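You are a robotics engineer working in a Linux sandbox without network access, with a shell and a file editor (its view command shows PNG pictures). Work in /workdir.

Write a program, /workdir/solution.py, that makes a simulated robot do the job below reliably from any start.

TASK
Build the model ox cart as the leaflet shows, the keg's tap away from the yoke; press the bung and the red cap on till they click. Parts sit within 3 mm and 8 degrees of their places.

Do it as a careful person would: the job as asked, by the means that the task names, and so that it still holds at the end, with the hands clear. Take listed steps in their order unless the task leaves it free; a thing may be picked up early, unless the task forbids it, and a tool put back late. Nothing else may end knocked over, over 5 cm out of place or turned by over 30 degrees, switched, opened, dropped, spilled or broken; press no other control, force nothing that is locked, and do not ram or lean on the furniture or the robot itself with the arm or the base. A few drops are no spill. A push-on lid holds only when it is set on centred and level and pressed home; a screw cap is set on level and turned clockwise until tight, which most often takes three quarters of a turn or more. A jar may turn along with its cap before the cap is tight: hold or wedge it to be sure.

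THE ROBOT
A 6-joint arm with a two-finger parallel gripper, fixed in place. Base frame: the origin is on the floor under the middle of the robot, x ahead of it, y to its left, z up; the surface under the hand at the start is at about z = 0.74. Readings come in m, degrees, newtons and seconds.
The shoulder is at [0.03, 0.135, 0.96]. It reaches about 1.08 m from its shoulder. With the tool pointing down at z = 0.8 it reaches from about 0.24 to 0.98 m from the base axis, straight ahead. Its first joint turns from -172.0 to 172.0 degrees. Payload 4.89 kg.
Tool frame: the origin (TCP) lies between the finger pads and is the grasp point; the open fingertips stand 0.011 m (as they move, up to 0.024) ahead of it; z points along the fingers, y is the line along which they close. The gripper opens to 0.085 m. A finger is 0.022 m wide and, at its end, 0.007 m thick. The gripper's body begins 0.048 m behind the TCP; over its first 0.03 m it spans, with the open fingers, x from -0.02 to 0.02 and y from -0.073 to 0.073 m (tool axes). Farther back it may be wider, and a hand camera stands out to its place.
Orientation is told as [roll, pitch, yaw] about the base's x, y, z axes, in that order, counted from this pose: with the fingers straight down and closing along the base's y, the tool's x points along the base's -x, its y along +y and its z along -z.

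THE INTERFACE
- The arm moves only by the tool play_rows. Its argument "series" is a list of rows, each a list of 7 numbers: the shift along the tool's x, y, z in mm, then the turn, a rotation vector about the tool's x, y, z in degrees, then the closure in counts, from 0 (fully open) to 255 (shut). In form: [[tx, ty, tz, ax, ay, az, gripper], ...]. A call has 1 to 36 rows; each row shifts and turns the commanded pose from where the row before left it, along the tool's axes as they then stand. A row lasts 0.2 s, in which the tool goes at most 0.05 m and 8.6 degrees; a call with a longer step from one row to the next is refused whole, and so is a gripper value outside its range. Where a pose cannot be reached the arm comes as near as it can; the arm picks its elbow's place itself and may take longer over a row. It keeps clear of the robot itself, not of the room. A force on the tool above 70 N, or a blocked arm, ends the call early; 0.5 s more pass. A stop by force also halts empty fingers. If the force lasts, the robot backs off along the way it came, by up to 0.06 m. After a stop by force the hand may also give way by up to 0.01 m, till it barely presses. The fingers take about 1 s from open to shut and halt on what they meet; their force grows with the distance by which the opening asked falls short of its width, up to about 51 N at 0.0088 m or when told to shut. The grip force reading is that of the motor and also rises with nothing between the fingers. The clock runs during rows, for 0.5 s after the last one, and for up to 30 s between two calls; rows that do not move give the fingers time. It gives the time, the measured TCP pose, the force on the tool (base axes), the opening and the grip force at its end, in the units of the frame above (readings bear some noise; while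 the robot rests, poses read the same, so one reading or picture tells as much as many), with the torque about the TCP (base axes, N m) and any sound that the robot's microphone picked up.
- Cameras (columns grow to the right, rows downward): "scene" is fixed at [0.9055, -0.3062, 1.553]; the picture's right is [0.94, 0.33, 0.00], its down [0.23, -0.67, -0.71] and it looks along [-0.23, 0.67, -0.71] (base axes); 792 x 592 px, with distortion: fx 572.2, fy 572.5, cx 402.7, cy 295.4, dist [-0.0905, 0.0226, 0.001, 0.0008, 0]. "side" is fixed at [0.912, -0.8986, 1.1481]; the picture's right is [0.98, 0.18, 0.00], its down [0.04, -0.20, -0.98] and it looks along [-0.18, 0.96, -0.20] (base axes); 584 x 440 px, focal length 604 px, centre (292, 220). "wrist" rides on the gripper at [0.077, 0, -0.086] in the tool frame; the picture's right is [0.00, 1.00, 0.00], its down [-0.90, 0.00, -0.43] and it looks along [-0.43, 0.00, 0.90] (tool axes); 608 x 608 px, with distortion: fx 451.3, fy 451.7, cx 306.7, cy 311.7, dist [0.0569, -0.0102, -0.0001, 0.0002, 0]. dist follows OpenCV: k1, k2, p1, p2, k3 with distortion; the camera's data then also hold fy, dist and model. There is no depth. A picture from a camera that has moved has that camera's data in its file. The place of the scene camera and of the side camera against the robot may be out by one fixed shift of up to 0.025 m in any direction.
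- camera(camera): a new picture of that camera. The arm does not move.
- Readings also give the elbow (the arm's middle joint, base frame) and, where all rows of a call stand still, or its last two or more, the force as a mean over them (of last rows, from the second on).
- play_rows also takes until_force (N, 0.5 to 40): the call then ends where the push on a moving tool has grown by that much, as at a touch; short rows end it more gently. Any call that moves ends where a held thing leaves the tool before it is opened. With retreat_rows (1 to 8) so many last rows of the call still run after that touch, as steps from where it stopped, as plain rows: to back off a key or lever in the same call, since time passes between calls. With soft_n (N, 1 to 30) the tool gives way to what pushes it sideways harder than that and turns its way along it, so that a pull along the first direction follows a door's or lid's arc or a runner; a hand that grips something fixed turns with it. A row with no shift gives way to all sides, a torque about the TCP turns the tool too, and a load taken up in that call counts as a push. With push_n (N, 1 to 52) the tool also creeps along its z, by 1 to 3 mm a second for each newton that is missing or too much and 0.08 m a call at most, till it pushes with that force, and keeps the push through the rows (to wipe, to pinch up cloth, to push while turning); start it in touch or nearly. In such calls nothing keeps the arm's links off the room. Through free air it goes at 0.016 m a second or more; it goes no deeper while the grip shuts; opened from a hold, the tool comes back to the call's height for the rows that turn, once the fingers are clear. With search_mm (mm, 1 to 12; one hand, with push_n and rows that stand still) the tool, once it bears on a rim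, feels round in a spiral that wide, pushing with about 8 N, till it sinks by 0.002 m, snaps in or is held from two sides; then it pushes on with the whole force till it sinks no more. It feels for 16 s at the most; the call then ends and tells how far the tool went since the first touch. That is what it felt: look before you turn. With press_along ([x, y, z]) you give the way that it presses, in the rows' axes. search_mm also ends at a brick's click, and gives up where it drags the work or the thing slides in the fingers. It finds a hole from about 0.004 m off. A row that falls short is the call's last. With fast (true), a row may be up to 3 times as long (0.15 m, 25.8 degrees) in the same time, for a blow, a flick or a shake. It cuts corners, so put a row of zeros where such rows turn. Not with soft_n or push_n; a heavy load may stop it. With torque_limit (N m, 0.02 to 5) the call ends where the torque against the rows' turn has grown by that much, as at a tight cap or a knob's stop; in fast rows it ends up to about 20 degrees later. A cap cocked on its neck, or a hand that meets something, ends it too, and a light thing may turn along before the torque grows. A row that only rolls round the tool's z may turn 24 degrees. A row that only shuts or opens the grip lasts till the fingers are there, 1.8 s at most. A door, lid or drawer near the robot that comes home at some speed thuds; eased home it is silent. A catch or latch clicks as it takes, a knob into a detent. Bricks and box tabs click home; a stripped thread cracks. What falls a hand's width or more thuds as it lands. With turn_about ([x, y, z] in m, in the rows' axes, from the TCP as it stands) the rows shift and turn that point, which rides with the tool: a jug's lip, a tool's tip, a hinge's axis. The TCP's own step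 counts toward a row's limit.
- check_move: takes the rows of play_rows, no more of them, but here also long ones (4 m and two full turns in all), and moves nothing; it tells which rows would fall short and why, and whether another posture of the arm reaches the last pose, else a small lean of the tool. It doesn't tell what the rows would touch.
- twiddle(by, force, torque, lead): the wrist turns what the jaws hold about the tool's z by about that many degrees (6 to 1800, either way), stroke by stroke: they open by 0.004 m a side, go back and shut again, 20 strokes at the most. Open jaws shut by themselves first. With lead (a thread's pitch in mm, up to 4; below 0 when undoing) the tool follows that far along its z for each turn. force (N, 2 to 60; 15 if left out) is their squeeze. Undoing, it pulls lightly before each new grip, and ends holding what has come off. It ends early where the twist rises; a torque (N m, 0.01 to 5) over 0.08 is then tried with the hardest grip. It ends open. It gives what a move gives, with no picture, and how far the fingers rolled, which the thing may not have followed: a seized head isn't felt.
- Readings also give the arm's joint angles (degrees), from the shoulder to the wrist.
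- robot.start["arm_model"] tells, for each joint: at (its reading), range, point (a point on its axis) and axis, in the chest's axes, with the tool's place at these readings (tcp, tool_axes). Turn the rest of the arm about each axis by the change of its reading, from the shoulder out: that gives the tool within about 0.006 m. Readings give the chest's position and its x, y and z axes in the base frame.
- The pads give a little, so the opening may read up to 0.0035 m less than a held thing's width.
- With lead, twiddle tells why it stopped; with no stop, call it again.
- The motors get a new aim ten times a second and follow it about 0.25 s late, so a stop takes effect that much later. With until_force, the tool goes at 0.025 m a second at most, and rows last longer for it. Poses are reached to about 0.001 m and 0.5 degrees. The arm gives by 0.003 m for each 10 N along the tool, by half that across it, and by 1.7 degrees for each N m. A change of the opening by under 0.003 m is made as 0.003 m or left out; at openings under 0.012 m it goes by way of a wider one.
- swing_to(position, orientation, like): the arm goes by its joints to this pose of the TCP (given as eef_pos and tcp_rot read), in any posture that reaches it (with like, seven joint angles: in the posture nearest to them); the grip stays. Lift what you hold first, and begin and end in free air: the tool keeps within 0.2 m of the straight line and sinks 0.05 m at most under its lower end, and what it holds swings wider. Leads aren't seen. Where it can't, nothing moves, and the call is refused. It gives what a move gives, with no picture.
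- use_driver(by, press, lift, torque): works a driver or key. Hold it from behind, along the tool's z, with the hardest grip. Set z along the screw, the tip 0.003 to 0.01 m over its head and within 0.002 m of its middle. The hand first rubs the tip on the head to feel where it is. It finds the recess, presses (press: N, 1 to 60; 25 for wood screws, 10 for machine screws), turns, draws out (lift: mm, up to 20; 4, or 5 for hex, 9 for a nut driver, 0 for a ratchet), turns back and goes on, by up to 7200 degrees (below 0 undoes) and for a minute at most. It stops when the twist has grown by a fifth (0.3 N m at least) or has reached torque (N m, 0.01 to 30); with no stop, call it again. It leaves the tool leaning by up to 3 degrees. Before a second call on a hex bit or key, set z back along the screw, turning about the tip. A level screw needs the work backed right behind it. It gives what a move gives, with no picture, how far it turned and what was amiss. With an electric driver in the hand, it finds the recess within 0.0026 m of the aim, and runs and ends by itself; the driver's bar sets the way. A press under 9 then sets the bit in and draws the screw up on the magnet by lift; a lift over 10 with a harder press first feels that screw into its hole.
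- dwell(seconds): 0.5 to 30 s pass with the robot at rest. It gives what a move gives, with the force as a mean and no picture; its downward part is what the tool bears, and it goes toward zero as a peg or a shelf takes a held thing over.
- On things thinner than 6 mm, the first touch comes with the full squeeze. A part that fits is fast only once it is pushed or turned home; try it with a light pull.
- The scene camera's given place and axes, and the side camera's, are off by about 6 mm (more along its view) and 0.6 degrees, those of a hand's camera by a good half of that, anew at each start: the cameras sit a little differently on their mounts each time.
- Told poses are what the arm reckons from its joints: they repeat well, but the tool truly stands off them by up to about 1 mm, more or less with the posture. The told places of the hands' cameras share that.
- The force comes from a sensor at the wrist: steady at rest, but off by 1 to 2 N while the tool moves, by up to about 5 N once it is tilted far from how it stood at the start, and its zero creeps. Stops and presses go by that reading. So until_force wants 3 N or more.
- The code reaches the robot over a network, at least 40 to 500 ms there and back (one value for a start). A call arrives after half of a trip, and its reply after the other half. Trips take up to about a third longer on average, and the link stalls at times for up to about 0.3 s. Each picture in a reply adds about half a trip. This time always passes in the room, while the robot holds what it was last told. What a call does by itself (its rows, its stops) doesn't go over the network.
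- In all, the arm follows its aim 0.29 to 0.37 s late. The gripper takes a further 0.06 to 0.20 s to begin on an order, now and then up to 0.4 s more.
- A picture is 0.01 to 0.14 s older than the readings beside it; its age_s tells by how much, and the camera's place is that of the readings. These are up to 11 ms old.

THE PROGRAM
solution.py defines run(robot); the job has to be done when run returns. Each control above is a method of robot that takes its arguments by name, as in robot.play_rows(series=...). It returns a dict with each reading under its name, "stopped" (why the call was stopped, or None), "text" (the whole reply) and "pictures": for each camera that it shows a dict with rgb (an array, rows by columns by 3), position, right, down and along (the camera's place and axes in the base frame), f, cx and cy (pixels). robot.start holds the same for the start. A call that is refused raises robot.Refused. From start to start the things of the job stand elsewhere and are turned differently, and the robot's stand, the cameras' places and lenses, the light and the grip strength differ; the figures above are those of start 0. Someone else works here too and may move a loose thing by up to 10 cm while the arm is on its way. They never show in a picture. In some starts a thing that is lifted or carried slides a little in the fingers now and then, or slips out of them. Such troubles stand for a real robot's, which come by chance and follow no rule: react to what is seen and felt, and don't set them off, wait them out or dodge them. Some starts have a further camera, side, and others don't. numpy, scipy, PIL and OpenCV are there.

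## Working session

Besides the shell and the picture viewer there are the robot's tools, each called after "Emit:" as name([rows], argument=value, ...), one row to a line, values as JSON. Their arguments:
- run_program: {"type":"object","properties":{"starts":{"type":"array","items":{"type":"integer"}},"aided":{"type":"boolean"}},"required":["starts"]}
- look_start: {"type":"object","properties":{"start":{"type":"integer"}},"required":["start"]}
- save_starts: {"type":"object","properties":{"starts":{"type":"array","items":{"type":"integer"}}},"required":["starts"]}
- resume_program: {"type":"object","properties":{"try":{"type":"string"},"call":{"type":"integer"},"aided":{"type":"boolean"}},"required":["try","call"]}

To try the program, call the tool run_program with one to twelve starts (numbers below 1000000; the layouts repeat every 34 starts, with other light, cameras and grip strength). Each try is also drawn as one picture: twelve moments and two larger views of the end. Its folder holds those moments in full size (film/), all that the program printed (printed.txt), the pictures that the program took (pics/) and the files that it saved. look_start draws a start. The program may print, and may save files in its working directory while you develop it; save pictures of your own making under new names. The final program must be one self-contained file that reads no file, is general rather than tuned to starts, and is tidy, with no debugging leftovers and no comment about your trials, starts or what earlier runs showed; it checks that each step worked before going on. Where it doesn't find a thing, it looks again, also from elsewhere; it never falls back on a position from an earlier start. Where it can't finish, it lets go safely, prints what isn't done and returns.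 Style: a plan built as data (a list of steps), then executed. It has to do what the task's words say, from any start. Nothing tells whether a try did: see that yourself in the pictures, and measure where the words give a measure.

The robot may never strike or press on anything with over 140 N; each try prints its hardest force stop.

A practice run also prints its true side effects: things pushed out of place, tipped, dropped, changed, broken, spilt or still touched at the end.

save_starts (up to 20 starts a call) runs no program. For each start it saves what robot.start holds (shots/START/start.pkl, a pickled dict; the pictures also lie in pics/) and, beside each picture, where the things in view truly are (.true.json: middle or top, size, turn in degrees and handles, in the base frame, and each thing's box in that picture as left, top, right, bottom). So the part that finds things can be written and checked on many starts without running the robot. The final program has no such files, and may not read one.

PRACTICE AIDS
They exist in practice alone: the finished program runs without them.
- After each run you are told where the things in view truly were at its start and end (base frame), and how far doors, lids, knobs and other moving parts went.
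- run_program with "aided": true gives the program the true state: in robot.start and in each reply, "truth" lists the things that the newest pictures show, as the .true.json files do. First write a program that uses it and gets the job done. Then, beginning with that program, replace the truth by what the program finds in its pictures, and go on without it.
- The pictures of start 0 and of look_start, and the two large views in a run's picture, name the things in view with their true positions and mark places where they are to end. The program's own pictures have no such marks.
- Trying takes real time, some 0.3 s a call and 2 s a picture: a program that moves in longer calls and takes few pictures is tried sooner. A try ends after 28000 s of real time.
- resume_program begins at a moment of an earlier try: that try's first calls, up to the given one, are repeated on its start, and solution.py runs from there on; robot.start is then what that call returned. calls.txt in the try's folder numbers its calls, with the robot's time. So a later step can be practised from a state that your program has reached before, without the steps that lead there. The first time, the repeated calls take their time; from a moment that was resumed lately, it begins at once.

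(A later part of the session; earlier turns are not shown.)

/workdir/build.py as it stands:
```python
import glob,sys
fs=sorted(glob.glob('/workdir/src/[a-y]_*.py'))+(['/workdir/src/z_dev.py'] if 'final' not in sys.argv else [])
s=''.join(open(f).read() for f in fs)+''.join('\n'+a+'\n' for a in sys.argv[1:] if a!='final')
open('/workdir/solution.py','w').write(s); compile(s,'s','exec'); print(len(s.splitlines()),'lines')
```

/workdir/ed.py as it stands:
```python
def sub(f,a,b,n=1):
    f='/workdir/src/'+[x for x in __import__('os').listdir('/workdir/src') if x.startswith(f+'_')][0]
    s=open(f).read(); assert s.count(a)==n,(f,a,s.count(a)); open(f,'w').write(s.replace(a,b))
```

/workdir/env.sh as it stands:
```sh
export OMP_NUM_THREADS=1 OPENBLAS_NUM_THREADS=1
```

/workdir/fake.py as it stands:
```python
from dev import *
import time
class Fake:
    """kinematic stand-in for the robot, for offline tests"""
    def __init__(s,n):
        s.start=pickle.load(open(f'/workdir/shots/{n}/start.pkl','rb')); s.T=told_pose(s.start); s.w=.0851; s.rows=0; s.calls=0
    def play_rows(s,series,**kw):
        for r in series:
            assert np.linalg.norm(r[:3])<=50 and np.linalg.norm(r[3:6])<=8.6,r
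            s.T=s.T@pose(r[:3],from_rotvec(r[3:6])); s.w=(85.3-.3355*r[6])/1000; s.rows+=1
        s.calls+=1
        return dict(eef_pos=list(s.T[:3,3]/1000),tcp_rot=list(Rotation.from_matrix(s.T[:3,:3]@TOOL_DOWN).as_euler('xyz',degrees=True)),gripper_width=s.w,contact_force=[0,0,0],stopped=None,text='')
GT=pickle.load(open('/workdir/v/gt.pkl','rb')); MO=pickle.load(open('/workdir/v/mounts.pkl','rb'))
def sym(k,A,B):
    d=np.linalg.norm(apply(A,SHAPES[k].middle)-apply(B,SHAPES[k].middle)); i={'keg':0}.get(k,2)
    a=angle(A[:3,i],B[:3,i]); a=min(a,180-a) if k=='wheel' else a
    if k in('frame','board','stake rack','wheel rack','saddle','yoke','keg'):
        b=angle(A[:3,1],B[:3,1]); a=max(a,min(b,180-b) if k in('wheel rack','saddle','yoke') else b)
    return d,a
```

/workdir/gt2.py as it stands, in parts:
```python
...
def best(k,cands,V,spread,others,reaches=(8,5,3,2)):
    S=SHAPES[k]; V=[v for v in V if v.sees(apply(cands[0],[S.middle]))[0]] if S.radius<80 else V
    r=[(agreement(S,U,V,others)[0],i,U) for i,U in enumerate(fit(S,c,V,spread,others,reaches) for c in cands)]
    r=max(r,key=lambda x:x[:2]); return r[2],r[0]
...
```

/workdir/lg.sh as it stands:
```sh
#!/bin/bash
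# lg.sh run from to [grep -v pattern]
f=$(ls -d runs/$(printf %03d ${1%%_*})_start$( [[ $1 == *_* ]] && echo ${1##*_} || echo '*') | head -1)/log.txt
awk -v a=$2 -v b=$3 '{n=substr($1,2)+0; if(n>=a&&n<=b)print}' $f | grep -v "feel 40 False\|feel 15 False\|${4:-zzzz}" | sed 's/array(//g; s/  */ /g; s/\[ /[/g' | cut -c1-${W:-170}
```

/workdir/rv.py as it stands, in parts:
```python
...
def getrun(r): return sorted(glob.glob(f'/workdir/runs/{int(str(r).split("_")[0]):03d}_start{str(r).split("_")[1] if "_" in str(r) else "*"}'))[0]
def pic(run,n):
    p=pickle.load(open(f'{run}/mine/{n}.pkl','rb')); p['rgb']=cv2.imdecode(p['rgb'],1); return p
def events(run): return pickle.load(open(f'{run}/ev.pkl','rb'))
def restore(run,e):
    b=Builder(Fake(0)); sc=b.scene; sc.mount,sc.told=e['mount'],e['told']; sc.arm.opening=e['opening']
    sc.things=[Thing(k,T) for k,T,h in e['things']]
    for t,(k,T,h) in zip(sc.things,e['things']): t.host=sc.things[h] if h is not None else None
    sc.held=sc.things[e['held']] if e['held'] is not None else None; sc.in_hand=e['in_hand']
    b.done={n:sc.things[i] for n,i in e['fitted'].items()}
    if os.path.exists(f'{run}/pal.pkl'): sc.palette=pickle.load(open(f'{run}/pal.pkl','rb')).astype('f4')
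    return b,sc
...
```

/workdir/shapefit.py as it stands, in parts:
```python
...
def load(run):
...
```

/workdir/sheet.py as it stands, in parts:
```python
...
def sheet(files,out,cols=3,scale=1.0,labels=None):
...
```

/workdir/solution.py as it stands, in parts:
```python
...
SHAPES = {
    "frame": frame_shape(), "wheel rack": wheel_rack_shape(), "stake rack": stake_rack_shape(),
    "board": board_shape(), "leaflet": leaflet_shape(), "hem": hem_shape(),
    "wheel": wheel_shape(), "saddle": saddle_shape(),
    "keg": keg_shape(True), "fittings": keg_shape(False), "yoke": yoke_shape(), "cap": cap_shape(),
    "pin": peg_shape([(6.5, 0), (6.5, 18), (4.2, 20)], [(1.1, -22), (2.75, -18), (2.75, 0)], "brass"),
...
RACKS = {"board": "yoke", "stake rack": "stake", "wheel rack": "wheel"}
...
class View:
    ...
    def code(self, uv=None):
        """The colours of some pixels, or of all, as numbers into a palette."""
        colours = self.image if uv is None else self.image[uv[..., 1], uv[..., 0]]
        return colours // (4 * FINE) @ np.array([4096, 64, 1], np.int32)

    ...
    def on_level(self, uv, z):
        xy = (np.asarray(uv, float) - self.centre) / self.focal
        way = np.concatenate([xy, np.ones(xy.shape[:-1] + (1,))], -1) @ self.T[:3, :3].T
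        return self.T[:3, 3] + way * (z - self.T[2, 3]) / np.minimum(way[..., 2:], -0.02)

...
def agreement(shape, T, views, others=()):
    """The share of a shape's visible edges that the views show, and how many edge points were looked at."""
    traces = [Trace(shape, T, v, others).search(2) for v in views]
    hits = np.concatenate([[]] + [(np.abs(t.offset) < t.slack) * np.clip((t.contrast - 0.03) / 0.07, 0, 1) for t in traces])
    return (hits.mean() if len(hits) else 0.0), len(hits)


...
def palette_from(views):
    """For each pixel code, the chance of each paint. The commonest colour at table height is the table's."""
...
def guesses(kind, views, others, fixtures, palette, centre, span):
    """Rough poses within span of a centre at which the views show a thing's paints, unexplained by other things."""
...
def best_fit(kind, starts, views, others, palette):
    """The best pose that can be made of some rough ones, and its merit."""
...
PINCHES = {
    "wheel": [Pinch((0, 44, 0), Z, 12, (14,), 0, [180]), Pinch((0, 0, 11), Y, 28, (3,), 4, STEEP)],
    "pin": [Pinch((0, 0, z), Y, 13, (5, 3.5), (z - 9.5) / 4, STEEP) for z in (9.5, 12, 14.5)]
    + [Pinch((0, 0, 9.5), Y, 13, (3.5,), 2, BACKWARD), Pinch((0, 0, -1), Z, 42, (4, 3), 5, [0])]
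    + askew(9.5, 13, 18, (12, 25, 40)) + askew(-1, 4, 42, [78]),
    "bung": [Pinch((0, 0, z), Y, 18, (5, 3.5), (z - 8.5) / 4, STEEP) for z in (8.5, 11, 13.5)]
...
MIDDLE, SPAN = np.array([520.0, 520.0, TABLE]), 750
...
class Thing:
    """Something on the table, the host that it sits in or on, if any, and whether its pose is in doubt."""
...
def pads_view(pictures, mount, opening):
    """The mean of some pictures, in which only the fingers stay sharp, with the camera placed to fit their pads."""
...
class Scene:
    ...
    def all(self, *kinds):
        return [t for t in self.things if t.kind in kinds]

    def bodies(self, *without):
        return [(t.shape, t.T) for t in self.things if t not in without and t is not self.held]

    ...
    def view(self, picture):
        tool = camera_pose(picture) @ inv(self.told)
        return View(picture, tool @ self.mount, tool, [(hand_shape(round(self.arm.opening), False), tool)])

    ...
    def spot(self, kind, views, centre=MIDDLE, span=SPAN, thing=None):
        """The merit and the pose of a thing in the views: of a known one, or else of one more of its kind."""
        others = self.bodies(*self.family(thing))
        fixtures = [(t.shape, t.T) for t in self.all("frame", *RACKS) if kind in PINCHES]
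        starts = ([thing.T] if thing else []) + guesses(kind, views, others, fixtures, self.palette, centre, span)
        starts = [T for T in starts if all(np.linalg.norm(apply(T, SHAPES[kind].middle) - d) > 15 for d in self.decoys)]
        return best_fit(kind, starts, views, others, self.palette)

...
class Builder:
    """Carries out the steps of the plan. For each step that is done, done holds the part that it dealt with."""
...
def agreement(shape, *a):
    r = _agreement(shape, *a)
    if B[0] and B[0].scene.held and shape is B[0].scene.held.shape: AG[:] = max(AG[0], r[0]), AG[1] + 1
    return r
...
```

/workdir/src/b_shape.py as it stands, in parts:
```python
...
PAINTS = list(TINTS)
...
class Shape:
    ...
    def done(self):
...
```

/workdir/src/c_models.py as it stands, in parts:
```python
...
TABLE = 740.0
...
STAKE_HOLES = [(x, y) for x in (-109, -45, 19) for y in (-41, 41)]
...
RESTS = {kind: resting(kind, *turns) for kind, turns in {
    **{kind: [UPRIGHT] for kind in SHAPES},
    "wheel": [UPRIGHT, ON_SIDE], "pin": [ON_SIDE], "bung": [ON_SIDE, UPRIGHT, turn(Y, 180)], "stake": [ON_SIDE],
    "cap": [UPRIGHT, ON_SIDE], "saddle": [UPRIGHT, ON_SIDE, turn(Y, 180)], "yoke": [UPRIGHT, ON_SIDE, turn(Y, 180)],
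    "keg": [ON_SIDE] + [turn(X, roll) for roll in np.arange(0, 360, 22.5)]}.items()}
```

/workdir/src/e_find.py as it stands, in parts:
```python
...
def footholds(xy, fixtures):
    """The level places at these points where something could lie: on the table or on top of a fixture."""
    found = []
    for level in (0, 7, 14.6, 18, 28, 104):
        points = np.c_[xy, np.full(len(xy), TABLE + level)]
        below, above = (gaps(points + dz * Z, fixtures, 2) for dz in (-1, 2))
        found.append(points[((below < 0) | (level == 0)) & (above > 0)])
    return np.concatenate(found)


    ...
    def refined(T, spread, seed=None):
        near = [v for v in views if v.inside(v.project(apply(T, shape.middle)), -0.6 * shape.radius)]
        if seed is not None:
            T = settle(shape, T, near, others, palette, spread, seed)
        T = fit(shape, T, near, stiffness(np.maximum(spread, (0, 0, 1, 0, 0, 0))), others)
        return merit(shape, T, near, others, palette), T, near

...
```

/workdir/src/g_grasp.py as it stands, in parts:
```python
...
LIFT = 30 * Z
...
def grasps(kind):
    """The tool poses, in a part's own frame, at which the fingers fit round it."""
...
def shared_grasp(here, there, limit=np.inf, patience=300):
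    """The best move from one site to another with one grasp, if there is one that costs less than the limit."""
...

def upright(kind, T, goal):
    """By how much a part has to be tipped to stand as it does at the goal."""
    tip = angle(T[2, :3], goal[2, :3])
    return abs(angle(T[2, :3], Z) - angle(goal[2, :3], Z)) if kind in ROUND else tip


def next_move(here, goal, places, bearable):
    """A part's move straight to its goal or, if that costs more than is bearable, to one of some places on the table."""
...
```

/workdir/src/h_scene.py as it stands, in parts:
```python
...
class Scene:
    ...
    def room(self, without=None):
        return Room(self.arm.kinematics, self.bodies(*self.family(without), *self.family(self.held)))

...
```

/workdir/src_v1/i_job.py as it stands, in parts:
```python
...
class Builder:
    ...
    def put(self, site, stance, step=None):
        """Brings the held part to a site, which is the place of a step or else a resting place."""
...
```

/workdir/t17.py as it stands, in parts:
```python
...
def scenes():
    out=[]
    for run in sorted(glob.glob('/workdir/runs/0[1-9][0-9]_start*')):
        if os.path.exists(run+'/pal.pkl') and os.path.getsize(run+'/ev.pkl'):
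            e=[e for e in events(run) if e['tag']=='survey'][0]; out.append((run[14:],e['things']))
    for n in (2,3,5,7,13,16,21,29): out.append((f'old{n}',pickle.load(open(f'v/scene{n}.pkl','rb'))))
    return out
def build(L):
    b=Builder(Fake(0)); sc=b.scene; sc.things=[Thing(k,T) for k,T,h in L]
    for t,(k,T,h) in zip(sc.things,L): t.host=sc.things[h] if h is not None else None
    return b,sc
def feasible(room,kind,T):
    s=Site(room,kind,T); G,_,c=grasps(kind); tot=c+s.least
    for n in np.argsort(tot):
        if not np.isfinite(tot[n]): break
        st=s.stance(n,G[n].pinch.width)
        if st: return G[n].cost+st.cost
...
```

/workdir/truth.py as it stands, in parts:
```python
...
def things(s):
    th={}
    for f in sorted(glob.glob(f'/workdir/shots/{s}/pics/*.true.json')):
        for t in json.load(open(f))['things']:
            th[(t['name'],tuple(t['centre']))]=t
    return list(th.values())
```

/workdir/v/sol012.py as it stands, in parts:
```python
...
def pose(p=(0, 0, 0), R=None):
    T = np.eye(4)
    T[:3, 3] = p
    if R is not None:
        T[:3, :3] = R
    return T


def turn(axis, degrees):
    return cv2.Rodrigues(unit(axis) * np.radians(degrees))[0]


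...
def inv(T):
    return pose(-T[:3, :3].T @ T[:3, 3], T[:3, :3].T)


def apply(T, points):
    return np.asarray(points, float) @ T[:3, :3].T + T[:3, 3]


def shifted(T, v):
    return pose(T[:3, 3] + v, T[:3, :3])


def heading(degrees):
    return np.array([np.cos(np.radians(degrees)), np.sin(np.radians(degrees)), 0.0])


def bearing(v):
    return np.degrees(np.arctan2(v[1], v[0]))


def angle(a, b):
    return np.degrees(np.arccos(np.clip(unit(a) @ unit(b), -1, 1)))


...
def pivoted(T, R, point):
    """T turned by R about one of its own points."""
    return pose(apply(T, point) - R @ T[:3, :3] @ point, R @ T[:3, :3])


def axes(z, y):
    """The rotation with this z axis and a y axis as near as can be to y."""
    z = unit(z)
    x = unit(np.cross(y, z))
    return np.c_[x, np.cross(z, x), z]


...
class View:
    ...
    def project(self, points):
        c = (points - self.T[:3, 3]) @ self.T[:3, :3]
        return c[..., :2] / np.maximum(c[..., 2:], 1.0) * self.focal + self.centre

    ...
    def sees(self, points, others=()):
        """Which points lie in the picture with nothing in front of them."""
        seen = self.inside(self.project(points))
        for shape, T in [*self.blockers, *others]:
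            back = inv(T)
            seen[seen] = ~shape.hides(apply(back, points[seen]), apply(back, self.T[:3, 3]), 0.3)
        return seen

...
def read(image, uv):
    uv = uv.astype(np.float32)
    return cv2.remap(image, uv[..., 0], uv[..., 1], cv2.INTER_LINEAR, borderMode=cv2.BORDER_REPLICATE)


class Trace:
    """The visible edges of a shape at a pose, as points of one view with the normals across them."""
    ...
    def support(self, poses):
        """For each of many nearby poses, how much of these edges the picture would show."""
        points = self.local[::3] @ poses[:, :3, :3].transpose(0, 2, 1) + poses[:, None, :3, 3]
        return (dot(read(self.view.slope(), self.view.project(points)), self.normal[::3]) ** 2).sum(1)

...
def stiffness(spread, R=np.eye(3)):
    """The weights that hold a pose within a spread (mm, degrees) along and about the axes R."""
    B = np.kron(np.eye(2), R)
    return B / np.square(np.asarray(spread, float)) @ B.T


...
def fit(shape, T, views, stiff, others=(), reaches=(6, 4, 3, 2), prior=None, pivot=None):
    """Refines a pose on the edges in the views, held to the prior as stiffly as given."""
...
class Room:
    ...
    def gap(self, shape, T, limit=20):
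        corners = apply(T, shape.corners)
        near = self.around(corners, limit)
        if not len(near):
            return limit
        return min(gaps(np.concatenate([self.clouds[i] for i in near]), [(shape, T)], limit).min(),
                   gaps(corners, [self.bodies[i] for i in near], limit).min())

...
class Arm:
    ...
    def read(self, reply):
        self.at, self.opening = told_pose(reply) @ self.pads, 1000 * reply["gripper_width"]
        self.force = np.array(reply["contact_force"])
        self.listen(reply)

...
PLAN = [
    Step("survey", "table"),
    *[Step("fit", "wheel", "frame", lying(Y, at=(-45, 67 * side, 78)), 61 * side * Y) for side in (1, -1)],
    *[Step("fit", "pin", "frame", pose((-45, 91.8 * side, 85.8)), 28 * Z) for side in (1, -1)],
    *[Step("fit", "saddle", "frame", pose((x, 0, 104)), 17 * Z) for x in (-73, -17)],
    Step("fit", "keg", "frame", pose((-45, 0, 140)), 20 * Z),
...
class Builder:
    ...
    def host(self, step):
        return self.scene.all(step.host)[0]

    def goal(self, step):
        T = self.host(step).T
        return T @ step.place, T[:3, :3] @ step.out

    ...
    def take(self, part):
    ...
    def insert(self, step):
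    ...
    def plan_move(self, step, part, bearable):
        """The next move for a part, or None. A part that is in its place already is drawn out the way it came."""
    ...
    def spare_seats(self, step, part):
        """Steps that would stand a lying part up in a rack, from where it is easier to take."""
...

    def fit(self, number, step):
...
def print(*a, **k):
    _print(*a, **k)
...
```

```bash
cd /workdir && . ./env.sh && cat runs/012_start5/printed.txt | cut -c1-300; ls runs/012_start5/pics | tail -4; tail -3 runs/012_start5/calls.txt | cut -c1-200; n=$(grep "take yoke" runs/012_start5/log.txt | head -1| sed 's/\[\([0-9]*\).*/\1/'); W=150 ./lg.sh 12_5 $((n-14)) 999 "refit frame"
```

```text
The ox cart is built.
505_wrist.json
505_wrist.png
507_wrist.json
507_wrist.png
453 1148.6 s camera
454 1156.1 s play_rows
455 1156.3 s camera
[389 p96 1226s] refit stake True 0.73 [0.19 0.17 -0.03 -0.03 0.17 0.05]
[391 p96 1230s] feel 8 False before [-0. -0.1 -0.5] after [-0.02 0.12 -0.72 0.08 -0.33 -0.06] [-0.2 0.6 1.3]
[393 p96 1234s] held 11.9 [-0.3 0.5 0. ] [0.28 0. -0.62 -0. 0.23 0. ]
[396 p97 1245s] sight 0.79 1 [-0.32 -0.29 -0.19 0.3 -0.07 -0.01]
[398 p97 1254s] feel 9 False before [0.59 0.27 -0.61] after [0.02 0.38 2.52 0.09 0.12 -0.16] [-1.3 -0.2 7.4]
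[401 p98 1261s] sits stake True 0.75 [-0.24 0.71 -0.09] [-0.14 0.2 0. ]
[401 p98 1261s] take yoke [831.95 129.42 787.97] cost 1.7 tilt 0 0 ((0, 0, 7), [1., 0., 0.]), 20) open 31 31
[405 p99 1270s] refit yoke True 0.92 [-0.07 0. -0.03 -0.14 0.02 -0.02]
[407 p99 1275s] feel 8 False before [-0.26 0.05 0.18] after [-0.26 0.06 -0.64 0.02 0.1 -0.17] [-0.1 0.7 1.2]
[409 p99 1279s] held 20.1 [0. 1.1 -0.3] [0.1 -0. -0.55 0. 0.06 0. ]
[412 p100 1288s] sight 0.88 1 [-0.94 -0.03 -0.16 0.04 0.05 0.05]
[414 p100 1296s] feel 9 False before [-0.08 0.2 0.38] after [-0.45 -0.36 2.54 -0.05 0.03 0.03] [-2.2 0.1 7.1]
[417 p101 1302s] sits yoke True 0.88 [0.5 -0.1 -0.03] [-0.27 0.86 0.01]
[423 p103 1318s] spot cap 2 0.86 [0.11 -0.1 0.75 -1.59 2.61 103.32]
[423 p103 1318s] take cap [791.04 36.31 750.64] cost 1.0 tilt 2 0 ((0, 0, 7.5), [0., 1., 0.]), 18) open 29 29
[425 p104 1322s] refit cap True 0.91 [-0.24 0.37 -0.33 0.74 0.31 -0.91]
[428 p104 1328s] feel 8 False before [-0.02 -0.16 0.42] after [-0.2 0.41 -0.4 -0.05 -0.21 0. ] [0.2 0.8 1.4]
[430 p104 1333s] held 18.2 [0. 0.8 0.6] [0.41 -0. -0.29 0. -0.09 0. ]
[433 p105 1343s] sight 1.0 1 [-0.8 -0.06 -0.41 0.28 -1.06 -0.04]
[435 p105 1351s] feel 9 True before [0.1 0.53 -0.57] after [-0.02 0.63 4.78 -0.23 0.11 -0.43] [0. 1.1 1.7]
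[438 p106 1356s] sits cap True 0.87 [0.38 -0.31 2.06] [-0.47 -0.01 0. ]
[441 p107 1359s] sits cap True 0.9 [0.43 -0.31 1.9 ] [-0.29 0.28 0. ]
[444 p107 1366s] feel 4 True before [0.04 0.15 0.24] after [0.06 0.25 8.95 -0.1 -0.36 0.09] [0. 0.6 1.5]
[445 p107 1374s] TEXT None ['heard: snap'] [-1.5, 0.1, 9.6]
[445 p107 1374s] push 10 [0.5 -0. -1.3] [-1.5 0.1 9.6]
[455 p111 1400s] sits wheel True 0.83 [0.12 -0.92 0.43] [0.25 0.28 -0. ]
[455 p111 1400s] sits wheel True 0.66 [-0.04 -0.47 0.16] [-0.27 -0.6 -0. ]
[455 p111 1400s] sits pin True 0.8 [-0.8 -0.35 -0.34] [0.26 -0.95 0. ]
[455 p111 1401s] sits pin True 0.84 [0.75 0.37 0.21] [-3.67 3.95 0. ]
[455 p111 1401s] sits keg True 0.88 [0.29 0.59 0.64] [-1.3 -0.01 0.12]
[455 p111 1401s] refit keg True 0.89 [0. -0.01 0.01 -0.09 0.07 -0.02]
[455 p111 1401s] sits bung True 0.94 [0.71 0.02 -0.02] [-0.04 1.88 0. ]
[455 p111 1402s] sits stake True 0.6 [-0.25 -0.49 0.62] [-0.05 0.18 -0. ]
[455 p111 1402s] sits stake True 0.75 [-0.07 -0.32 0.31] [0.09 0.03 -0. ]
[455 p111 1402s] sits stake True 0.67 [-0.08 0.23 0.51] [0.04 0.01 0. ]
[455 p111 1403s] sits stake True 0.82 [0.26 -0.46 0.44] [0.16 -0.04 0. ]
[455 p111 1403s] sits stake True 0.68 [-0.15 0.38 0.48] [-0.31 -0.08 0. ]
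[455 p111 1403s] sits stake True 0.71 [-0.12 0.67 0.38] [-0.03 0.01 -0. ]
[455 p111 1404s] sits yoke True 0.86 [0.46 0.01 0.23] [-0.03 -0.02 -0.06]
[455 p111 1404s] sits cap True 0.96 [0.02 0.07 1.15] [-0.29 -0.17 -0. ]
[455 p111 1404s] PRINT The ox cart is built.
[455 p111 1404s] end
```

```bash
cd /workdir && . ./env.sh && cat > score.py <<'E'
from rv import *
WANT={'cart wheel':[(-45,67,78),(-45,-67,78)],'linchpin':[(-45,91.8,84.8),(-45,-91.8,84.8)],'keg saddle':[(-73,0,109),(-17,0,109)],'little keg':[(-56.9,0,140)],'bung':[(-45,0,173)],'stake':[(x,y,135.5) for x,y in STAKE_HOLES],'yoke':[(135.4,0,100.5)],'yoke cap':[(135.4,0,128)]}
def score(run):
    n=max(int(f[:-4]) for f in os.listdir(run+'/mine')); tr=pic(run,n)['truth']
    if not tr: return ''
    fr=[t for t in tr if t['name']=='cart frame']
    if not fr: return 'no frame'
    F=pose(1000*np.array(fr[0]['centre'])*(1,1,0)+TABLE*Z,turn(Z,fr[0]['yaw'])); out={}
    e=events(run)[-1]; mine=[T for k,T,h in e['things'] if k=='frame'][0]
    if angle(mine[:3,0],F[:3,0])<1: F[:3,:3]=turn(Z,bearing(mine[:3,0]))
    for t in tr:
        if t['name'] in WANT:
            p=apply(inv(F),1000*np.array(t['centre'])); d=np.linalg.norm(np.array(WANT[t['name']])-p,axis=1).min()
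            out.setdefault(t['name'].split()[-1],[]).append((d,t.get('tilt',0)))
    return ' '.join(f"{k}{len(v)}:{max(d for d,_ in v):.1f}/{max(a for _,a in v)}" for k,v in out.items())
if __name__=='__main__':
    for run in sorted(glob.glob(f'/workdir/runs/{int(sys.argv[1]):03d}_start*')): print(run[14:],score(run))
E
python score.py 12; cat v/t27_*.txt
```

```text
012_start1 wheel2:1.5/90 linchpin2:1.0/5 stake6:325.4/0 saddle2:237.3/0 keg1:320.2/0 yoke1:415.3/0 bung1:484.8/90
012_start16 wheel2:1.1/90 linchpin2:0.8/5 stake6:311.9/0 saddle2:0.7/0 keg1:1.1/0 yoke1:317.4/0 bung1:1.4/0
012_start21 wheel2:1.2/90 linchpin2:0.8/5 stake6:285.4/0 saddle2:0.7/0 keg1:1.0/0 yoke1:328.1/0 bung1:0.7/0
012_start24 wheel2:1.2/90 linchpin2:1.4/5 stake6:335.2/0 saddle2:1.0/0 keg1:0.6/0 yoke1:309.5/0 bung1:1.0/0
012_start29 wheel2:1.0/90 linchpin2:0.7/5 stake6:311.8/0 saddle2:1.0/0 keg1:1.4/0 yoke1:284.9/0 bung1:2.1/0
012_start3 wheel2:1.4/90 linchpin2:1.4/5 stake6:329.9/0 saddle2:0.8/0 keg1:388.2/90 yoke1:480.4/0 bung1:339.5/90
012_start5 wheel2:1.1/90 linchpin2:1.1/6 stake6:1.1/0 saddle2:0.6/0 keg1:0.7/0 yoke1:0.6/0 bung1:0.3/0
012_start7 wheel2:2.1/90 linchpin2:1.4/5 stake6:1.5/0 saddle2:1.4/0 keg1:0.9/0 yoke1:1.2/0 bung1:0.3/0
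```

```bash
cd /workdir && . ./env.sh && sleep 420; cat v/t27_*.txt; pgrep -f t27
```

```text
010_start12 frame 0.79 board 0.77 stake 0.74 wheel 0.81 keg 0.95 saddl 0.78 saddl 0.71 pin 0.91 pin 0.89 bung 0.91 cap 0.95 2 [('leaflet', 20, [953.0, 442.0, 876.0]), ('leaflet', 13, [693.0, 840.0, 876.0])] 40
011_start10 frame 0.85 board 0.87 stake 0.91 wheel 0.78 keg 0.91 saddl 0.78 saddl 0.74 pin 0.83 pin 0.79 bung 0.84 cap 0.94 2 [] 41
011_start12 frame 0.79 board 0.77 stake 0.72 wheel 0.83 keg 0.94 saddl 0.76 saddl 0.71 pin 0.92 pin 0.91 bung 0.93 cap 0.94 2 [] 31
011_start15 frame 0.82 board 0.90 stake 0.89 wheel 0.78 keg 0.86 saddl 0.72 saddl 0.70 pin 0.89 pin 0.81 bung 0.84 cap 0.91 2 [] 31
011_start18 frame 0.85 board 0.86 stake 0.86 wheel 0.81 keg 0.89 saddl 0.71 saddl 0.60 pin 0.87 pin 0.82 bung 0.91 cap 0.95 2 [] 41
011_start4 frame 0.81 board 0.84 stake 0.85 wheel 0.78 keg 0.88 saddl 0.74 saddl 0.74 pin 0.82 pin 0.70 bung 0.85 cap 0.89 2 [] 38
011_start8 frame 0.91 board 0.82 stake 0.95 wheel 0.88 keg 0.92 saddl 0.76 saddl 0.73 pin 0.92 pin 0.85 bung 0.91 cap 0.83 2 [] 32
012_start16 frame 0.76 board 0.83 stake 0.91 wheel 0.86 keg 0.91 saddl 0.77 saddl 0.69 pin 0.83 pin 0.81 bung 0.88 cap 0.93 2 [('leaflet', 9, [726.0, 803.0, 876.0])] 39
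012_start24 frame 0.68 board 0.62 stake 0.82 wheel 0.67 keg 0.72 saddl 0.69 saddl 0.68 pin 0.70 pin 0.67 bung 0.77 cap 0.92 2 [] 39
012_start3 frame 0.87 board 0.88 stake 0.91 wheel 0.83 keg 0.91 saddl 0.76 saddl 0.70 pin 0.89 pin 0.80 bung 0.91 cap 0.96 2 [] 39
012_start7 frame 0.74 board 0.84 stake 0.90 wheel 0.74 keg 0.83 saddl 0.78 saddl 0.77 pin 0.73 pin 0.72 bung 0.79 cap 0.92 2 [] 41
011_start1 frame 0.83 board 0.75 stake 0.91 wheel 0.86 keg 0.88 saddl 0.79 saddl 0.75 pin 0.77 pin 0.77 bung 0.86 cap 0.94 2 [] 33
011_start11 frame 0.85 board 0.89 stake 0.93 wheel 0.86 keg 0.89 saddl 0.84 saddl 0.83 pin 0.89 pin 0.82 bung 0.84 cap 0.95 2 [] 31
011_start14 frame 0.77 board 0.75 stake 0.93 wheel 0.82 keg 0.90 saddl 0.84 saddl 0.79 pin 0.87 pin 0.82 bung 0.87 cap 0.95 2 [] 41
011_start17 frame 0.77 board 0.28 stake 0.72 wheel 0.58 board 0.28 keg 0.90 saddl 0.81 saddl 0.77 pin 0.77 pin 0.70 bung 0.86 cap 0.89 2 [] 53
011_start20 frame 0.72 board 0.76 stake 0.90 wheel 0.76 keg 0.87 saddl 0.80 saddl 0.67 pin 0.89 pin 0.86 bung 0.95 cap 0.95 2 [] 36
011_start6 frame 0.85 board 0.76 stake 0.92 wheel 0.87 keg 0.90 saddl 0.78 saddl 0.72 pin 0.78 pin 0.71 bung 0.82 cap 0.88 2 [] 38
012_start1 frame 0.84 board 0.74 stake 0.91 wheel 0.85 keg 0.88 saddl 0.81 saddl 0.77 pin 0.81 pin 0.76 bung 0.89 cap 0.95 2 [] 40
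012_start21 frame 0.81 board 0.87 stake 0.91 wheel 0.81 keg 0.85 saddl 0.72 saddl 0.71 pin 0.78 pin 0.77 bung 0.80 cap 0.26 2 [] 38
012_start29 frame 0.80 board 0.85 stake 0.93 wheel 0.79 keg 0.85 saddl 0.77 saddl 0.71 pin 0.87 pin 0.81 bung 0.83 cap 0.95 2 [] 43
012_start5 frame 0.80 board 0.87 stake 0.83 wheel 0.84 keg 0.89 saddl 0.75 saddl 0.84 pin 0.88 pin 0.83 bung 0.91 cap 0.88 2 [] 39
```

```bash
cd /workdir && . ./env.sh && cat > t28.py <<'E'
from rv import *
ims=[]
for r,target in (('11_17',None),('12_21',None)):
    run=getrun(r)
    for n in map(int,sys.argv[1:]):
        ims.append(cv2.resize(pic(run,n)['rgb'][:,:,::-1],None,fx=.55,fy=.55,interpolation=cv2.INTER_AREA))
sheet(ims,'v/a.png',4,1,[a for r in range(2) for a in sys.argv[1:]])
E
python t28.py 3 4 5 13; python - <<'E'
import json,glob
for n in (17,21):
    f=glob.glob(f'/workdir/shots/{n}/pics/*scene*.true.json')[0]; d=json.load(open(f)); d=d if isinstance(d,list) else d.get('things',d)
    print(n,[(t['name'],t['centre'],t['yaw']) for t in d if t['name'] in('yoke','yoke cap','little keg','cart frame')])
E
```

```text
17 [('cart frame', [0.566, 0.51, 0.803], 137.0), ('little keg', [0.762, 0.341, 0.787], -45.0), ('yoke', [0.831, 0.202, 0.788], -45.0)]
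21 [('cart frame', [0.663, 0.481, 0.803], -43.0), ('little keg', [0.763, 0.317, 0.769], -137.0), ('yoke', [0.869, 0.083, 0.788], -52.0)]
```

View /workdir/v/a.png

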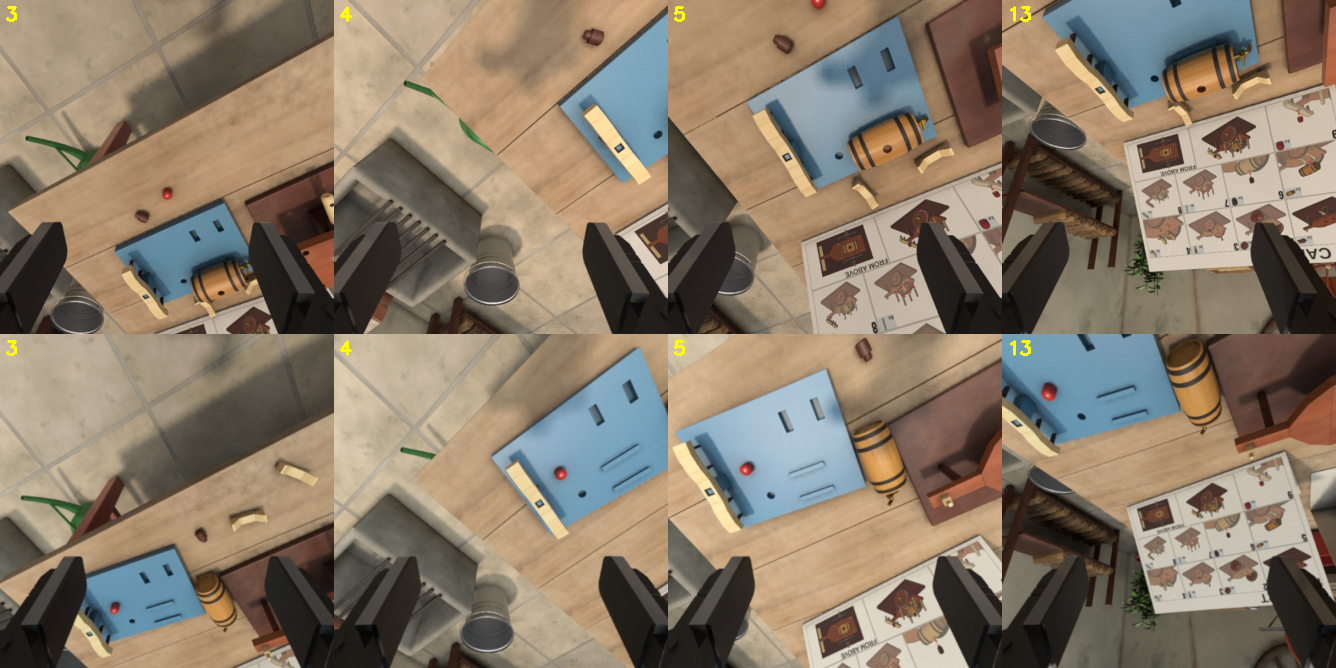

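```bash
cd /workdir && . ./env.sh && cat > t28.py <<'E'
from rv import *
import solution as S_
for r,kind in (('11_17','full board'),('12_21','cap')):
    run=getrun(r); b=Builder(Fake(0)); sc=b.scene
    E=events(run) if os.path.getsize(run+'/ev.pkl') else []
    pics=[pic(run,i) for i in range(1,14)]
    if kind=='cap':
        e=[e for e in E if e['tag']=='survey'][0]; b,sc=restore(run,e); sc.things=[t for t in sc.things if t.kind!='cap']
    else:
        sc.told=sc.mount=E[0]['told'] if E else sc.told; sc.mount=pads_view(pics,sc.told,85).T
    views=[sc.view(p) for p in pics]; sc.palette=palette_from(views)
    if kind!='cap': sc.things.append(Thing('frame',sc.spot('frame',views)[1]))
    others=sc.bodies(); fixtures=[(t.shape,t.T) for t in sc.all('frame',*RACKS) if kind in PINCHES]
    G=guesses(kind,views,others,fixtures,sc.palette,MIDDLE,SPAN)
    for T in G:
        v,U=best_fit(kind,[T],views,others,sc.palette); print(kind,T[:3,3].round(),round(bearing(T[:3,0])),'->',round(v,2),U[:3,3].round(),round(bearing(U[:3,0])),agreement(SHAPES[kind],U,views,others))
    if kind=='cap':
        for i,uv in ((3,(412,253)),(4,(142,245))):
            c=views[i].code(np.array(uv)); print(views[i].image[uv[1],uv[0]]/32,sc.palette[c].round(2), views[i].on_level(uv,TABLE+30))
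E
python t28.py
```

```text
full board [702. 331. 740.] 136 -> 0.27 [695. 334. 739.] 136 (np.float64(0.28330233981843755), 1443)
full board [825. 202. 740.] -38 -> 0.23 [829. 203. 739.] -40 (np.float64(0.22889461041813775), 1356)
full board [835. 284. 740.] 18 -> 0.1 [846. 279. 741.] 12 (np.float64(0.10716526226343125), 1354)
full board [686. 253. 740.] 172 -> 0.09 [660. 272. 741.] 159 (np.float64(0.09631778893128405), 1257)
full board [739. 202. 740.] -134 -> 0.07 [699. 215. 740.] -146 (np.float64(0.09123148791732416), 1348)
full board [786. 308. 740.] 68 -> 0.11 [784. 323. 739.] 69 (np.float64(0.11461267198770213), 1248)
cap [1162.  840.  749.] 102 -> 0.2 [1174.  859.  756.] -107 (np.float64(0.30832896867524023), 23)
cap [1158.  846.  749.] 104 -> 0.16 [1174.  865.  754.] -114 (np.float64(0.2608695652173913), 23)
cap [1165.  836.  749.] 84 -> 0.24 [1183.  850.  746.] 147 (np.float64(0.37838864205000194), 23)
cap [1180.  832.  749.] 142 -> 0.31 [1186.  832.  762.] -122 (np.float64(0.45177706122398376), 25)
cap [1167.  847.  749.] 152 -> 0.17 [1171.  848.  761.] -103 (np.float64(0.2885111343477749), 18)
cap [1146.  853.  749.] 66 -> 0.2 [1147.  854.  765.] -123 (np.float64(0.3118466700737675), 24)
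cap [1146.  858.  740.] 22 -> 0.28 [1148.  858.  754.] 17 (np.float64(0.4238785786384886), 22)
cap [1148.  860.  740.] 70 -> 0.27 [1149.  860.  754.] 66 (np.float64(0.41522860289974645), 22)
[177.28  60.94  53.28] [0.   0.67 0.   0.   0.   0.   0.   0.   0.   1.  ] [832.69 113.85 770.  ]
[175.94  55.12  48.62] [0. 1. 0. 0. 0. 0. 0. 0. 0. 1.] [831.89 123.09 770.  ]
```

```bash
cd /workdir && . ./env.sh && cat > e1.py <<'E'
from ed import sub
sub('e','''def leaflet_at(hem, views, others, palette):''','''def best_outlined(shape, T, poses, views, others):
    """Of many poses near T, the one whose edges the views show best."""
    traces = [Trace(shape, T, view, others) for view in views]
    return poses[np.argmax(sum(t.support(poses) for t in traces if len(t.uv)))]


def leaflet_at(hem, views, others, palette):''')
sub('e','''        traces = [t for t in (Trace(shape, hem @ side, v, others) for v in views) if len(t.uv)]
        if traces:
            poses = hem @ steps @ side
            T = poses[sum(t.support(poses) for t in traces).argmax()]
            T = fit(shape, T, views, stiffness((8, 8, 0.1, 0.02, 0.02, 3)), others)
            points = apply(T @ inv(side), strip)
            codes = np.concatenate([v.code(v.project(points[v.sees(points, others)]).astype(int)) for v in views])
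            inked = palette[codes, PAINTS.index("dark")].sum() > 0.07 * len(codes)
            share, count = agreement(shape, T, views, others)
            found.append((share * count / (count + 60) - 0.2 * (inked != printed), T))
''','''        T = best_outlined(shape, hem @ side, hem @ steps @ side, views, others)
        T = fit(shape, T, views, stiffness((8, 8, 0.1, 0.02, 0.02, 3)), others)
        points = apply(T @ inv(side), strip)
        codes = np.concatenate([v.code(v.project(points[v.sees(points, others)]).astype(int)) for v in views])
        inked = palette[codes, PAINTS.index("dark")].sum() > 0.07 * len(codes)
        share, count = agreement(shape, T, views, others)
        found.append((share * count / (count + 60) - 0.2 * (inked != printed), T))
''')
sub('e','shape, found = SHAPES["leaflet"], [(0.0, None)]','shape, found = SHAPES["leaflet"], []')
sub('e','''    if not fixture:
        for seed, (_, T, _) in enumerate([trials[0]] + trials[:4]):
''','''    if fixture:
        steps = np.array([shifted(pivoted(np.eye(4), turn(Z, a), shape.middle), (x, y, 0))
                          for x in range(-18, 19, 3) for y in range(-18, 19, 3) for a in np.arange(-10.5, 11, 1.5)])
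        trials += [refined(best_outlined(shape, T, T @ steps, near, others), level) for _, T, near in trials[:3]]
    else:
        for seed, (_, T, _) in enumerate([trials[0]] + trials[:4]):
''')
sub('e','''    grid = np.stack(np.meshgrid(ticks, ticks), -1).reshape(-1, 2)
    places = footholds(grid[np.linalg.norm(grid, axis=1) <= span + cell] + centre[:2], fixtures)
''','''    grid = np.stack(np.meshgrid(ticks, ticks), -1).reshape(-1, 2) + centre[:2]
    wanted = (np.linalg.norm(grid - centre[:2], axis=1) <= span + cell) & (np.linalg.norm(grid, axis=1) < REACH + shape.radius)
    places = footholds(grid[wanted], fixtures)
''')
sub('c','TABLE = 740.0\n','TABLE, REACH = 740.0, 1170.0\n')
E
python e1.py && python build.py && (python t27.py 0 11_17 12_21 10_12 12_24 & python t27.py 1 11_17 12_21 10_12 12_24; wait)
```

```text
2054 lines
011_start17 frame 0.77 board 0.67 stake 0.72 wheel 0.65 keg 0.90 saddl 0.80 saddl 0.76 pin 0.75 pin 0.68 bung 0.83 cap 0.79 2 [] 36
012_start21 frame 0.81 board 0.87 stake 0.91 wheel 0.81 keg 0.85 saddl 0.72 saddl 0.71 pin 0.78 pin 0.78 bung 0.80 cap 0.43 2 [('cap', 719, [-147.0, 768.0, 749.0])] 37
010_start12 frame 0.79 board 0.77 stake 0.74 wheel 0.81 keg 0.95 saddl 0.77 saddl 0.71 pin 0.92 pin 0.89 bung 0.91 cap 0.95 2 [('leaflet', 20, [953.0, 442.0, 876.0]), ('leaflet', 13, [693.0, 840.0, 876.0])] 39
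012_start24 frame 0.68 board 0.62 stake 0.82 wheel 0.67 keg 0.71 saddl 0.69 saddl 0.68 pin 0.68 pin 0.66 bung 0.76 cap 0.91 2 [] 38
```

```bash
cd /workdir && . ./env.sh && python - <<'E'
from ed import sub
sub('e','for dz in (-1, 2))','for dz in (-3, 3.5))')
import sys; sys.path.insert(0,'.')
from rv import *
e=[e for e in events(getrun('12_21')) if e['tag']=='survey'][0]; print([(k,T[2,3].round(1)) for k,T,h in e['things'] if k in ('frame',*RACKS)])
E
python build.py && python t27.py 0 12_21
```

```text
[('frame', np.float64(738.6)), ('board', np.float64(738.7)), ('stake rack', np.float64(738.6)), ('wheel rack', np.float64(739.8))]
2054 lines
012_start21 frame 0.81 board 0.87 stake 0.91 wheel 0.81 keg 0.85 saddl 0.72 saddl 0.71 pin 0.78 pin 0.78 bung 0.80 cap 0.83 2 [('cap', 523, [833.0, 118.0, 768.0])] 39
```

```bash
cd /workdir && . ./env.sh && cat > t28.py <<'E'
from t17 import *
run=getrun('12_3'); E=events(run); e=[e for e in E if e['pic']==52][-1]
for ns,span in (((53,54,55),125),((56,57,58),320)):
    b,sc=restore(run,e); sc.palette=pickle.load(open(run+'/pal2.pkl','rb')).astype('f4'); sc.arm.opening=85; keg=sc.all('keg')[0]
    views=[sc.view(pic(run,n)) for n in ns]; v,T=sc.spot('keg',views,keg.middle,span,keg); print(v,apply(T,keg.shape.middle),T[:3,:3].round(2).tolist())
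keg.T=T; number=[n for n,s in enumerate(PLAN) if s.kind=='keg'][0]; step=PLAN[number]; tl=lambda T:angle(T[:3,2],-Z)
rng=np.random.default_rng(0)
for trial in range(6):
    keg.T=pose(T[:3,3],turn(Z,60*trial)@T[:3,:3]); t0=time.time(); msg=''
    for k in range(7):
        mv=b.plan_move(step,keg,13+4*k)
        if not mv: msg+=' NONE'; break
        msg+=f' {mv.cost:.0f}({tl(mv.take.tool):.0f},{tl(mv.put.tool):.0f},x{mv.grasp.pinch.centre[0]})'; keg.T=mv.put.tool@inv(mv.grasp.T)
        if mv.site.out is not LIFT: break
    print(msg,round(time.time()-t0))
E
python t28.py
```

```text
0.7918045672785416 [638.43 232.93 801.83] [[0.0, -0.43, -0.9], [-0.0, -0.9, 0.43], [-1.0, 0.0, -0.0]]
0.8875182036995747 [638.51 232.93 801.72] [[0.0, -0.44, -0.9], [-0.0, -0.9, 0.44], [-1.0, -0.0, -0.0]]
 8(60,30,x0) 2
 8(60,37,x0) 0
 8(60,37,x0) 0
 9(60,30,x0) 0
 8(60,37,x0) 0
 7(60,30,x0) 2(27,15,x0) 2
```

```bash
cd /workdir && . ./env.sh && sed -i "s#for run in sorted(glob.glob('/workdir/runs/0\[1-9\]\[0-9\]_start\*')):#for run in sorted(glob.glob('/workdir/runs/01[0-2]_start*')):#; s/for n in (2,3,5,7,13,16,21,29)/for n in (2,13)/" t17.py && (timeout 570 python t19.py 0 stake yoke wheel saddle cap > v/t19_0.txt 2>&1 & timeout 570 python t19.py 1 stake yoke wheel saddle cap > v/t19_1.txt 2>&1; wait; cat v/t19_0.txt v/t19_1.txt | sed -E 's/stake/s/g; s/saddle/sad/g; s/ \[[0-9]+s\]//g')
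```

```text
010_start12: wheel 11(53,38) 0; wheel 0; sad NONE; sad NONE; s 8(53,37); s 9(38,53); s 3 8(53,38); s 1 8(53,38); s 8(30,60); s 1 8(30,60); yoke NONE; cap 1;  7
011_start14: wheel 0; wheel 0; sad NONE; sad NONE; s 11(30,60); s 1 8(53,37); s 3 8(38,52); s 8(53,37); s 10(53,37); s 8(60,30); yoke NONE; cap 0 13(60,30);  15
011_start4: wheel 0; wheel 0; sad 1; sad 1; s 8(38,52); s 9(38,53); s 8(30,60); s 11(53,37); s 11(30,60); s 5 8(38,53); yoke NONE; cap 0 12(60,30);  12
012_start16: wheel 0; wheel 0; sad NONE; sad 1; s 1 8(53,37); s 13(30,60); s 12(30,60); s 5 8(53,38); s 9(30,60); s 1 8(53,37); yoke 1; cap NONE;  13
012_start24: wheel 0; wheel 0; sad 1; sad NONE; s 8(38,52); s 9(38,52); s 9(53,37); s 12(45,45); s 9(30,60); s 9(53,37); yoke NONE; cap 0 13(60,30);  8
012_start3: wheel 0; wheel 0; sad 10(45,45) 1; sad 1; s 3 9(53,37); s 8(53,37); s 3 8(53,38); s 10(30,60); s 8(38,52); s 9(53,37); yoke NONE; cap 1;  6
012_start7: wheel 0; wheel 0; sad 3; sad 1; s 8(38,52); s 9(53,37); s 9(53,37); s 8(60,30); s 9(30,60); s 9(53,37); yoke NONE; cap 3(15,15);  4
old13: wheel 0; wheel 0; sad NONE; sad NONE; s 1 8(30,60); s 8(38,52); s 2 9(38,53); s 8(38,52); s 1 8(30,60); s 8(38,52); yoke 1; cap 12(60,30);  6
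011_start10: wheel 11(53,37); wheel 0; sad NONE; sad 12(45,45) 1; s 10(30,60); s 9(38,52); s 3 8(38,53); s 11(30,60); s 9(38,52); s 11(30,60); yoke NONE; cap 1;  5
011_start18: wheel 0; wheel 0; sad 10(45,45) 1; sad 1; s 8(38,52); s 8(30,60); s NONE; s 9(30,60); s 10(30,60); s 9(30,60); yoke 2; cap 2;  5
012_start1: wheel 0; wheel 0; sad 10(60,30) 1; sad 3; s NONE; s 1 8(60,30); s 12(30,60); s 9(30,60); s 1 8(60,30); s 1 8(60,30); yoke 1; cap 1;  7
012_start21: wheel 11(53,38) 0; wheel 0; sad NONE; sad 1; s 8(38,52); s 9(53,37); s 1 8(60,30); s 1 9(60,30); s 8(38,52); s 8(60,30); yoke NONE; no cap;  4
012_start29: wheel 0; wheel 12(53,38); sad 1; sad NONE; s 9(38,52); s 8(38,52); s 9(30,60); s 9(45,45); s 2 8(30,60); s 8(60,30); yoke NONE; cap 1;  3
012_start5: wheel 0; wheel 0; sad NONE; sad NONE; s 8(60,30); s 9(45,45); s 10(30,60); s 1 8(60,30); s 8(38,52); s 11(38,53); yoke 1; cap 0 13(60,30);  11
old2: wheel 11(53,38) 0; wheel 0; sad NONE; sad 1; s 8(60,30); s 10(30,60); s 8(60,30); s 9(30,30) 9(60,30); s 9(53,37); s 8(60,30); yoke 1; cap 5(15,0) 14(60,30);  12
```

```bash
cd /workdir && . ./env.sh && cat > t29.py <<'E'
from t17 import *
S=scenes(); rng=np.random.default_rng(1); tl=lambda T:angle(T[:3,2],-Z)
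for kind in sys.argv[2:]:
  for ri,rest in enumerate(RESTS[kind][:3]):
    out=[]
    for name,L in S[:int(sys.argv[1])]:
        b,sc=build(L); sc.mount=pose((77,0,-86),axes((-.43,0,.9),(-.9,0,-.43)))
        for number,step in enumerate(PLAN):
            if step.action!='fit': continue
            sp=[t for t in sc.all(step.kind) if t not in b.done.values()]; part=sp[0]
            if step.kind==kind and (kind!='stake' or len(sp)==2): break
            part.T=b.goal(step)[0]; part.host=b.host(step); b.done[number]=part
        while 1:
            T=pose(rng.uniform(600,850)*heading(rng.uniform(15,70))+TABLE*Z,turn(Z,rng.uniform(0,360)))@rest
            if sc.room(part).gap(part.shape,T)>10: part.T,part.host=T,None; break
        msg=''
        for k in range(7):
            for tg in [step]+b.spare_seats(step,part):
                mv=b.plan_move(tg,part,13+4*k)
                if mv: break
            if not mv: msg+=' NONE'+('' if feasible(sc.room(part),kind,part.T) else '(no take)'); break
            msg+=f' {mv.cost:.0f}'+'r'*mv.grasp.pinch.rough; part.T=mv.put.tool@inv(mv.grasp.T); part.host=None
            if mv.site.out is not LIFT:
                if tg is step: break
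                part.host=b.host(tg); msg+='SEAT'
        else: msg+=' LOOP'
        out.append(msg)
    print(kind,ri,';'.join(out),flush=True)
E
(python t29.py 12 saddle yoke wheel > v/a0.txt & python t29.py 12 cap stake pin bung > v/a1.txt; wait; cat v/a0.txt v/a1.txt)
```

```text
saddle 0  1; 1; 3; 4; 1; 1; 3; 1; 1; 1; 1; 1
saddle 1  NONE; NONE; 10 1; NONE; NONE; NONE; 10 1; 11 1; 10 1; NONE; 12 1; 10 1
saddle 2  NONE; NONE; NONE; NONE; NONE; NONE; NONE; NONE; NONE; NONE; NONE; NONE
yoke 0  1; 1; 3; 2; 1; 1; 1; 1; 1; 1; 1; 1
yoke 1  NONE; NONE; NONE; NONE; NONE; NONE; NONE; NONE; NONE; NONE; NONE; NONE
yoke 2  NONE(no take); NONE; NONE; NONE; NONE; NONE; NONE; NONE; NONE; NONE; NONE; NONE
wheel 0  11 0; 11; 11; 11; 11 0; 12; 14; 11 0; 11 0; 11 0; 11; 11 0
wheel 1  0; 0; 0; 0; 0; 0; 0; 0; 0; 0; 0; 0
cap 0  1; 1; 1; 2; 1; 1; 1; 1; 1; 1; 1; 1
cap 1  0 12; 1 14; 0 15; 0 12; NONE; 11r 14; NONE; 0 12; 0 14; 2 15; 3 14; 13r 13
stake 0  8; 1 8; 10; 8; 8; 9; 8; 8; 8; 8; 12; 8
pin 0  1 10; 0 11; 0 10; 10; 14; 10; 0 10; NONE; 2 11SEAT 1; 12; 0 10; 5 11
bung 0  4 9; 10; 0 9; 1 9; 3 9; 3 9; 10; 9; 9; 0 10; 10; 3 10
bung 1  2; 2; 0; 0; 0; 0; 2; 0; 0; 2; 0; 0
bung 2  NONE; NONE; NONE; NONE; NONE; NONE; NONE; NONE; NONE; NONE; NONE; NONE
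```

```bash
cd /workdir && . ./env.sh && cp -r src src_v2 && cat > e1.py <<'E'
from ed import sub
s=open('src/g_grasp.py').read()
s=s[:s.index('def upright(kind, T, goal):')]+'''def next_move(sites, patience=120):
    """The first move on the easiest way from the first of some sites to the last, regrasping at any of the others."""
    def effort(cost):
        return 3 + cost + cost ** 2 / 20

    ease = np.exp(-2 * np.minimum([site.least + grasps(site.kind)[2] / 2 for site in sites], 40), dtype=np.float32)
    guessed = 2.5 - np.log(ease @ ease.T + 1e-30) / 2
    efforts = np.where(guessed < 30, effort(guessed), np.inf) + [5 * bool(site.step) for site in sites]
    np.fill_diagonal(efforts, np.inf)
    moves, last = {}, len(sites) - 1
    for _ in range(patience):
        to_go = np.r_[np.full(last, np.inf), 0]
        for _ in range(6):
            to_go = np.minimum(to_go, (efforts + to_go).min(1))
        if to_go[0] == np.inf:
            break
        way = [0]
        while way[-1] != last:
            way.append(np.argmin(efforts[way[-1]] + to_go))
        unsure = [leg for leg in zip(way, way[1:]) if leg not in moves]
        if not unsure:
            return moves[0, way[1]]
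        for i, j in unsure:
            moves[i, j] = shared_grasp(sites[i], sites[j])
            efforts[i, j] = effort(moves[i, j].cost) + 5 * bool(sites[j].step) if moves[i, j] else np.inf
            if not moves[i, j]:
                break
'''
open('src/g_grasp.py','w').write(s)
E
grep -n "def shared_grasp" -A18 src/g_grasp.py | head -5
```

```text
131:def shared_grasp(here, there, limit=np.inf, patience=300):
132-    """The best move from one site to another with one grasp, if there is one that costs less than the limit."""
133-    all_grasps, _, costs = grasps(here.kind)
134-    bounds, best = costs + here.least + there.least, None
135-    for number in np.argsort(bounds):
```

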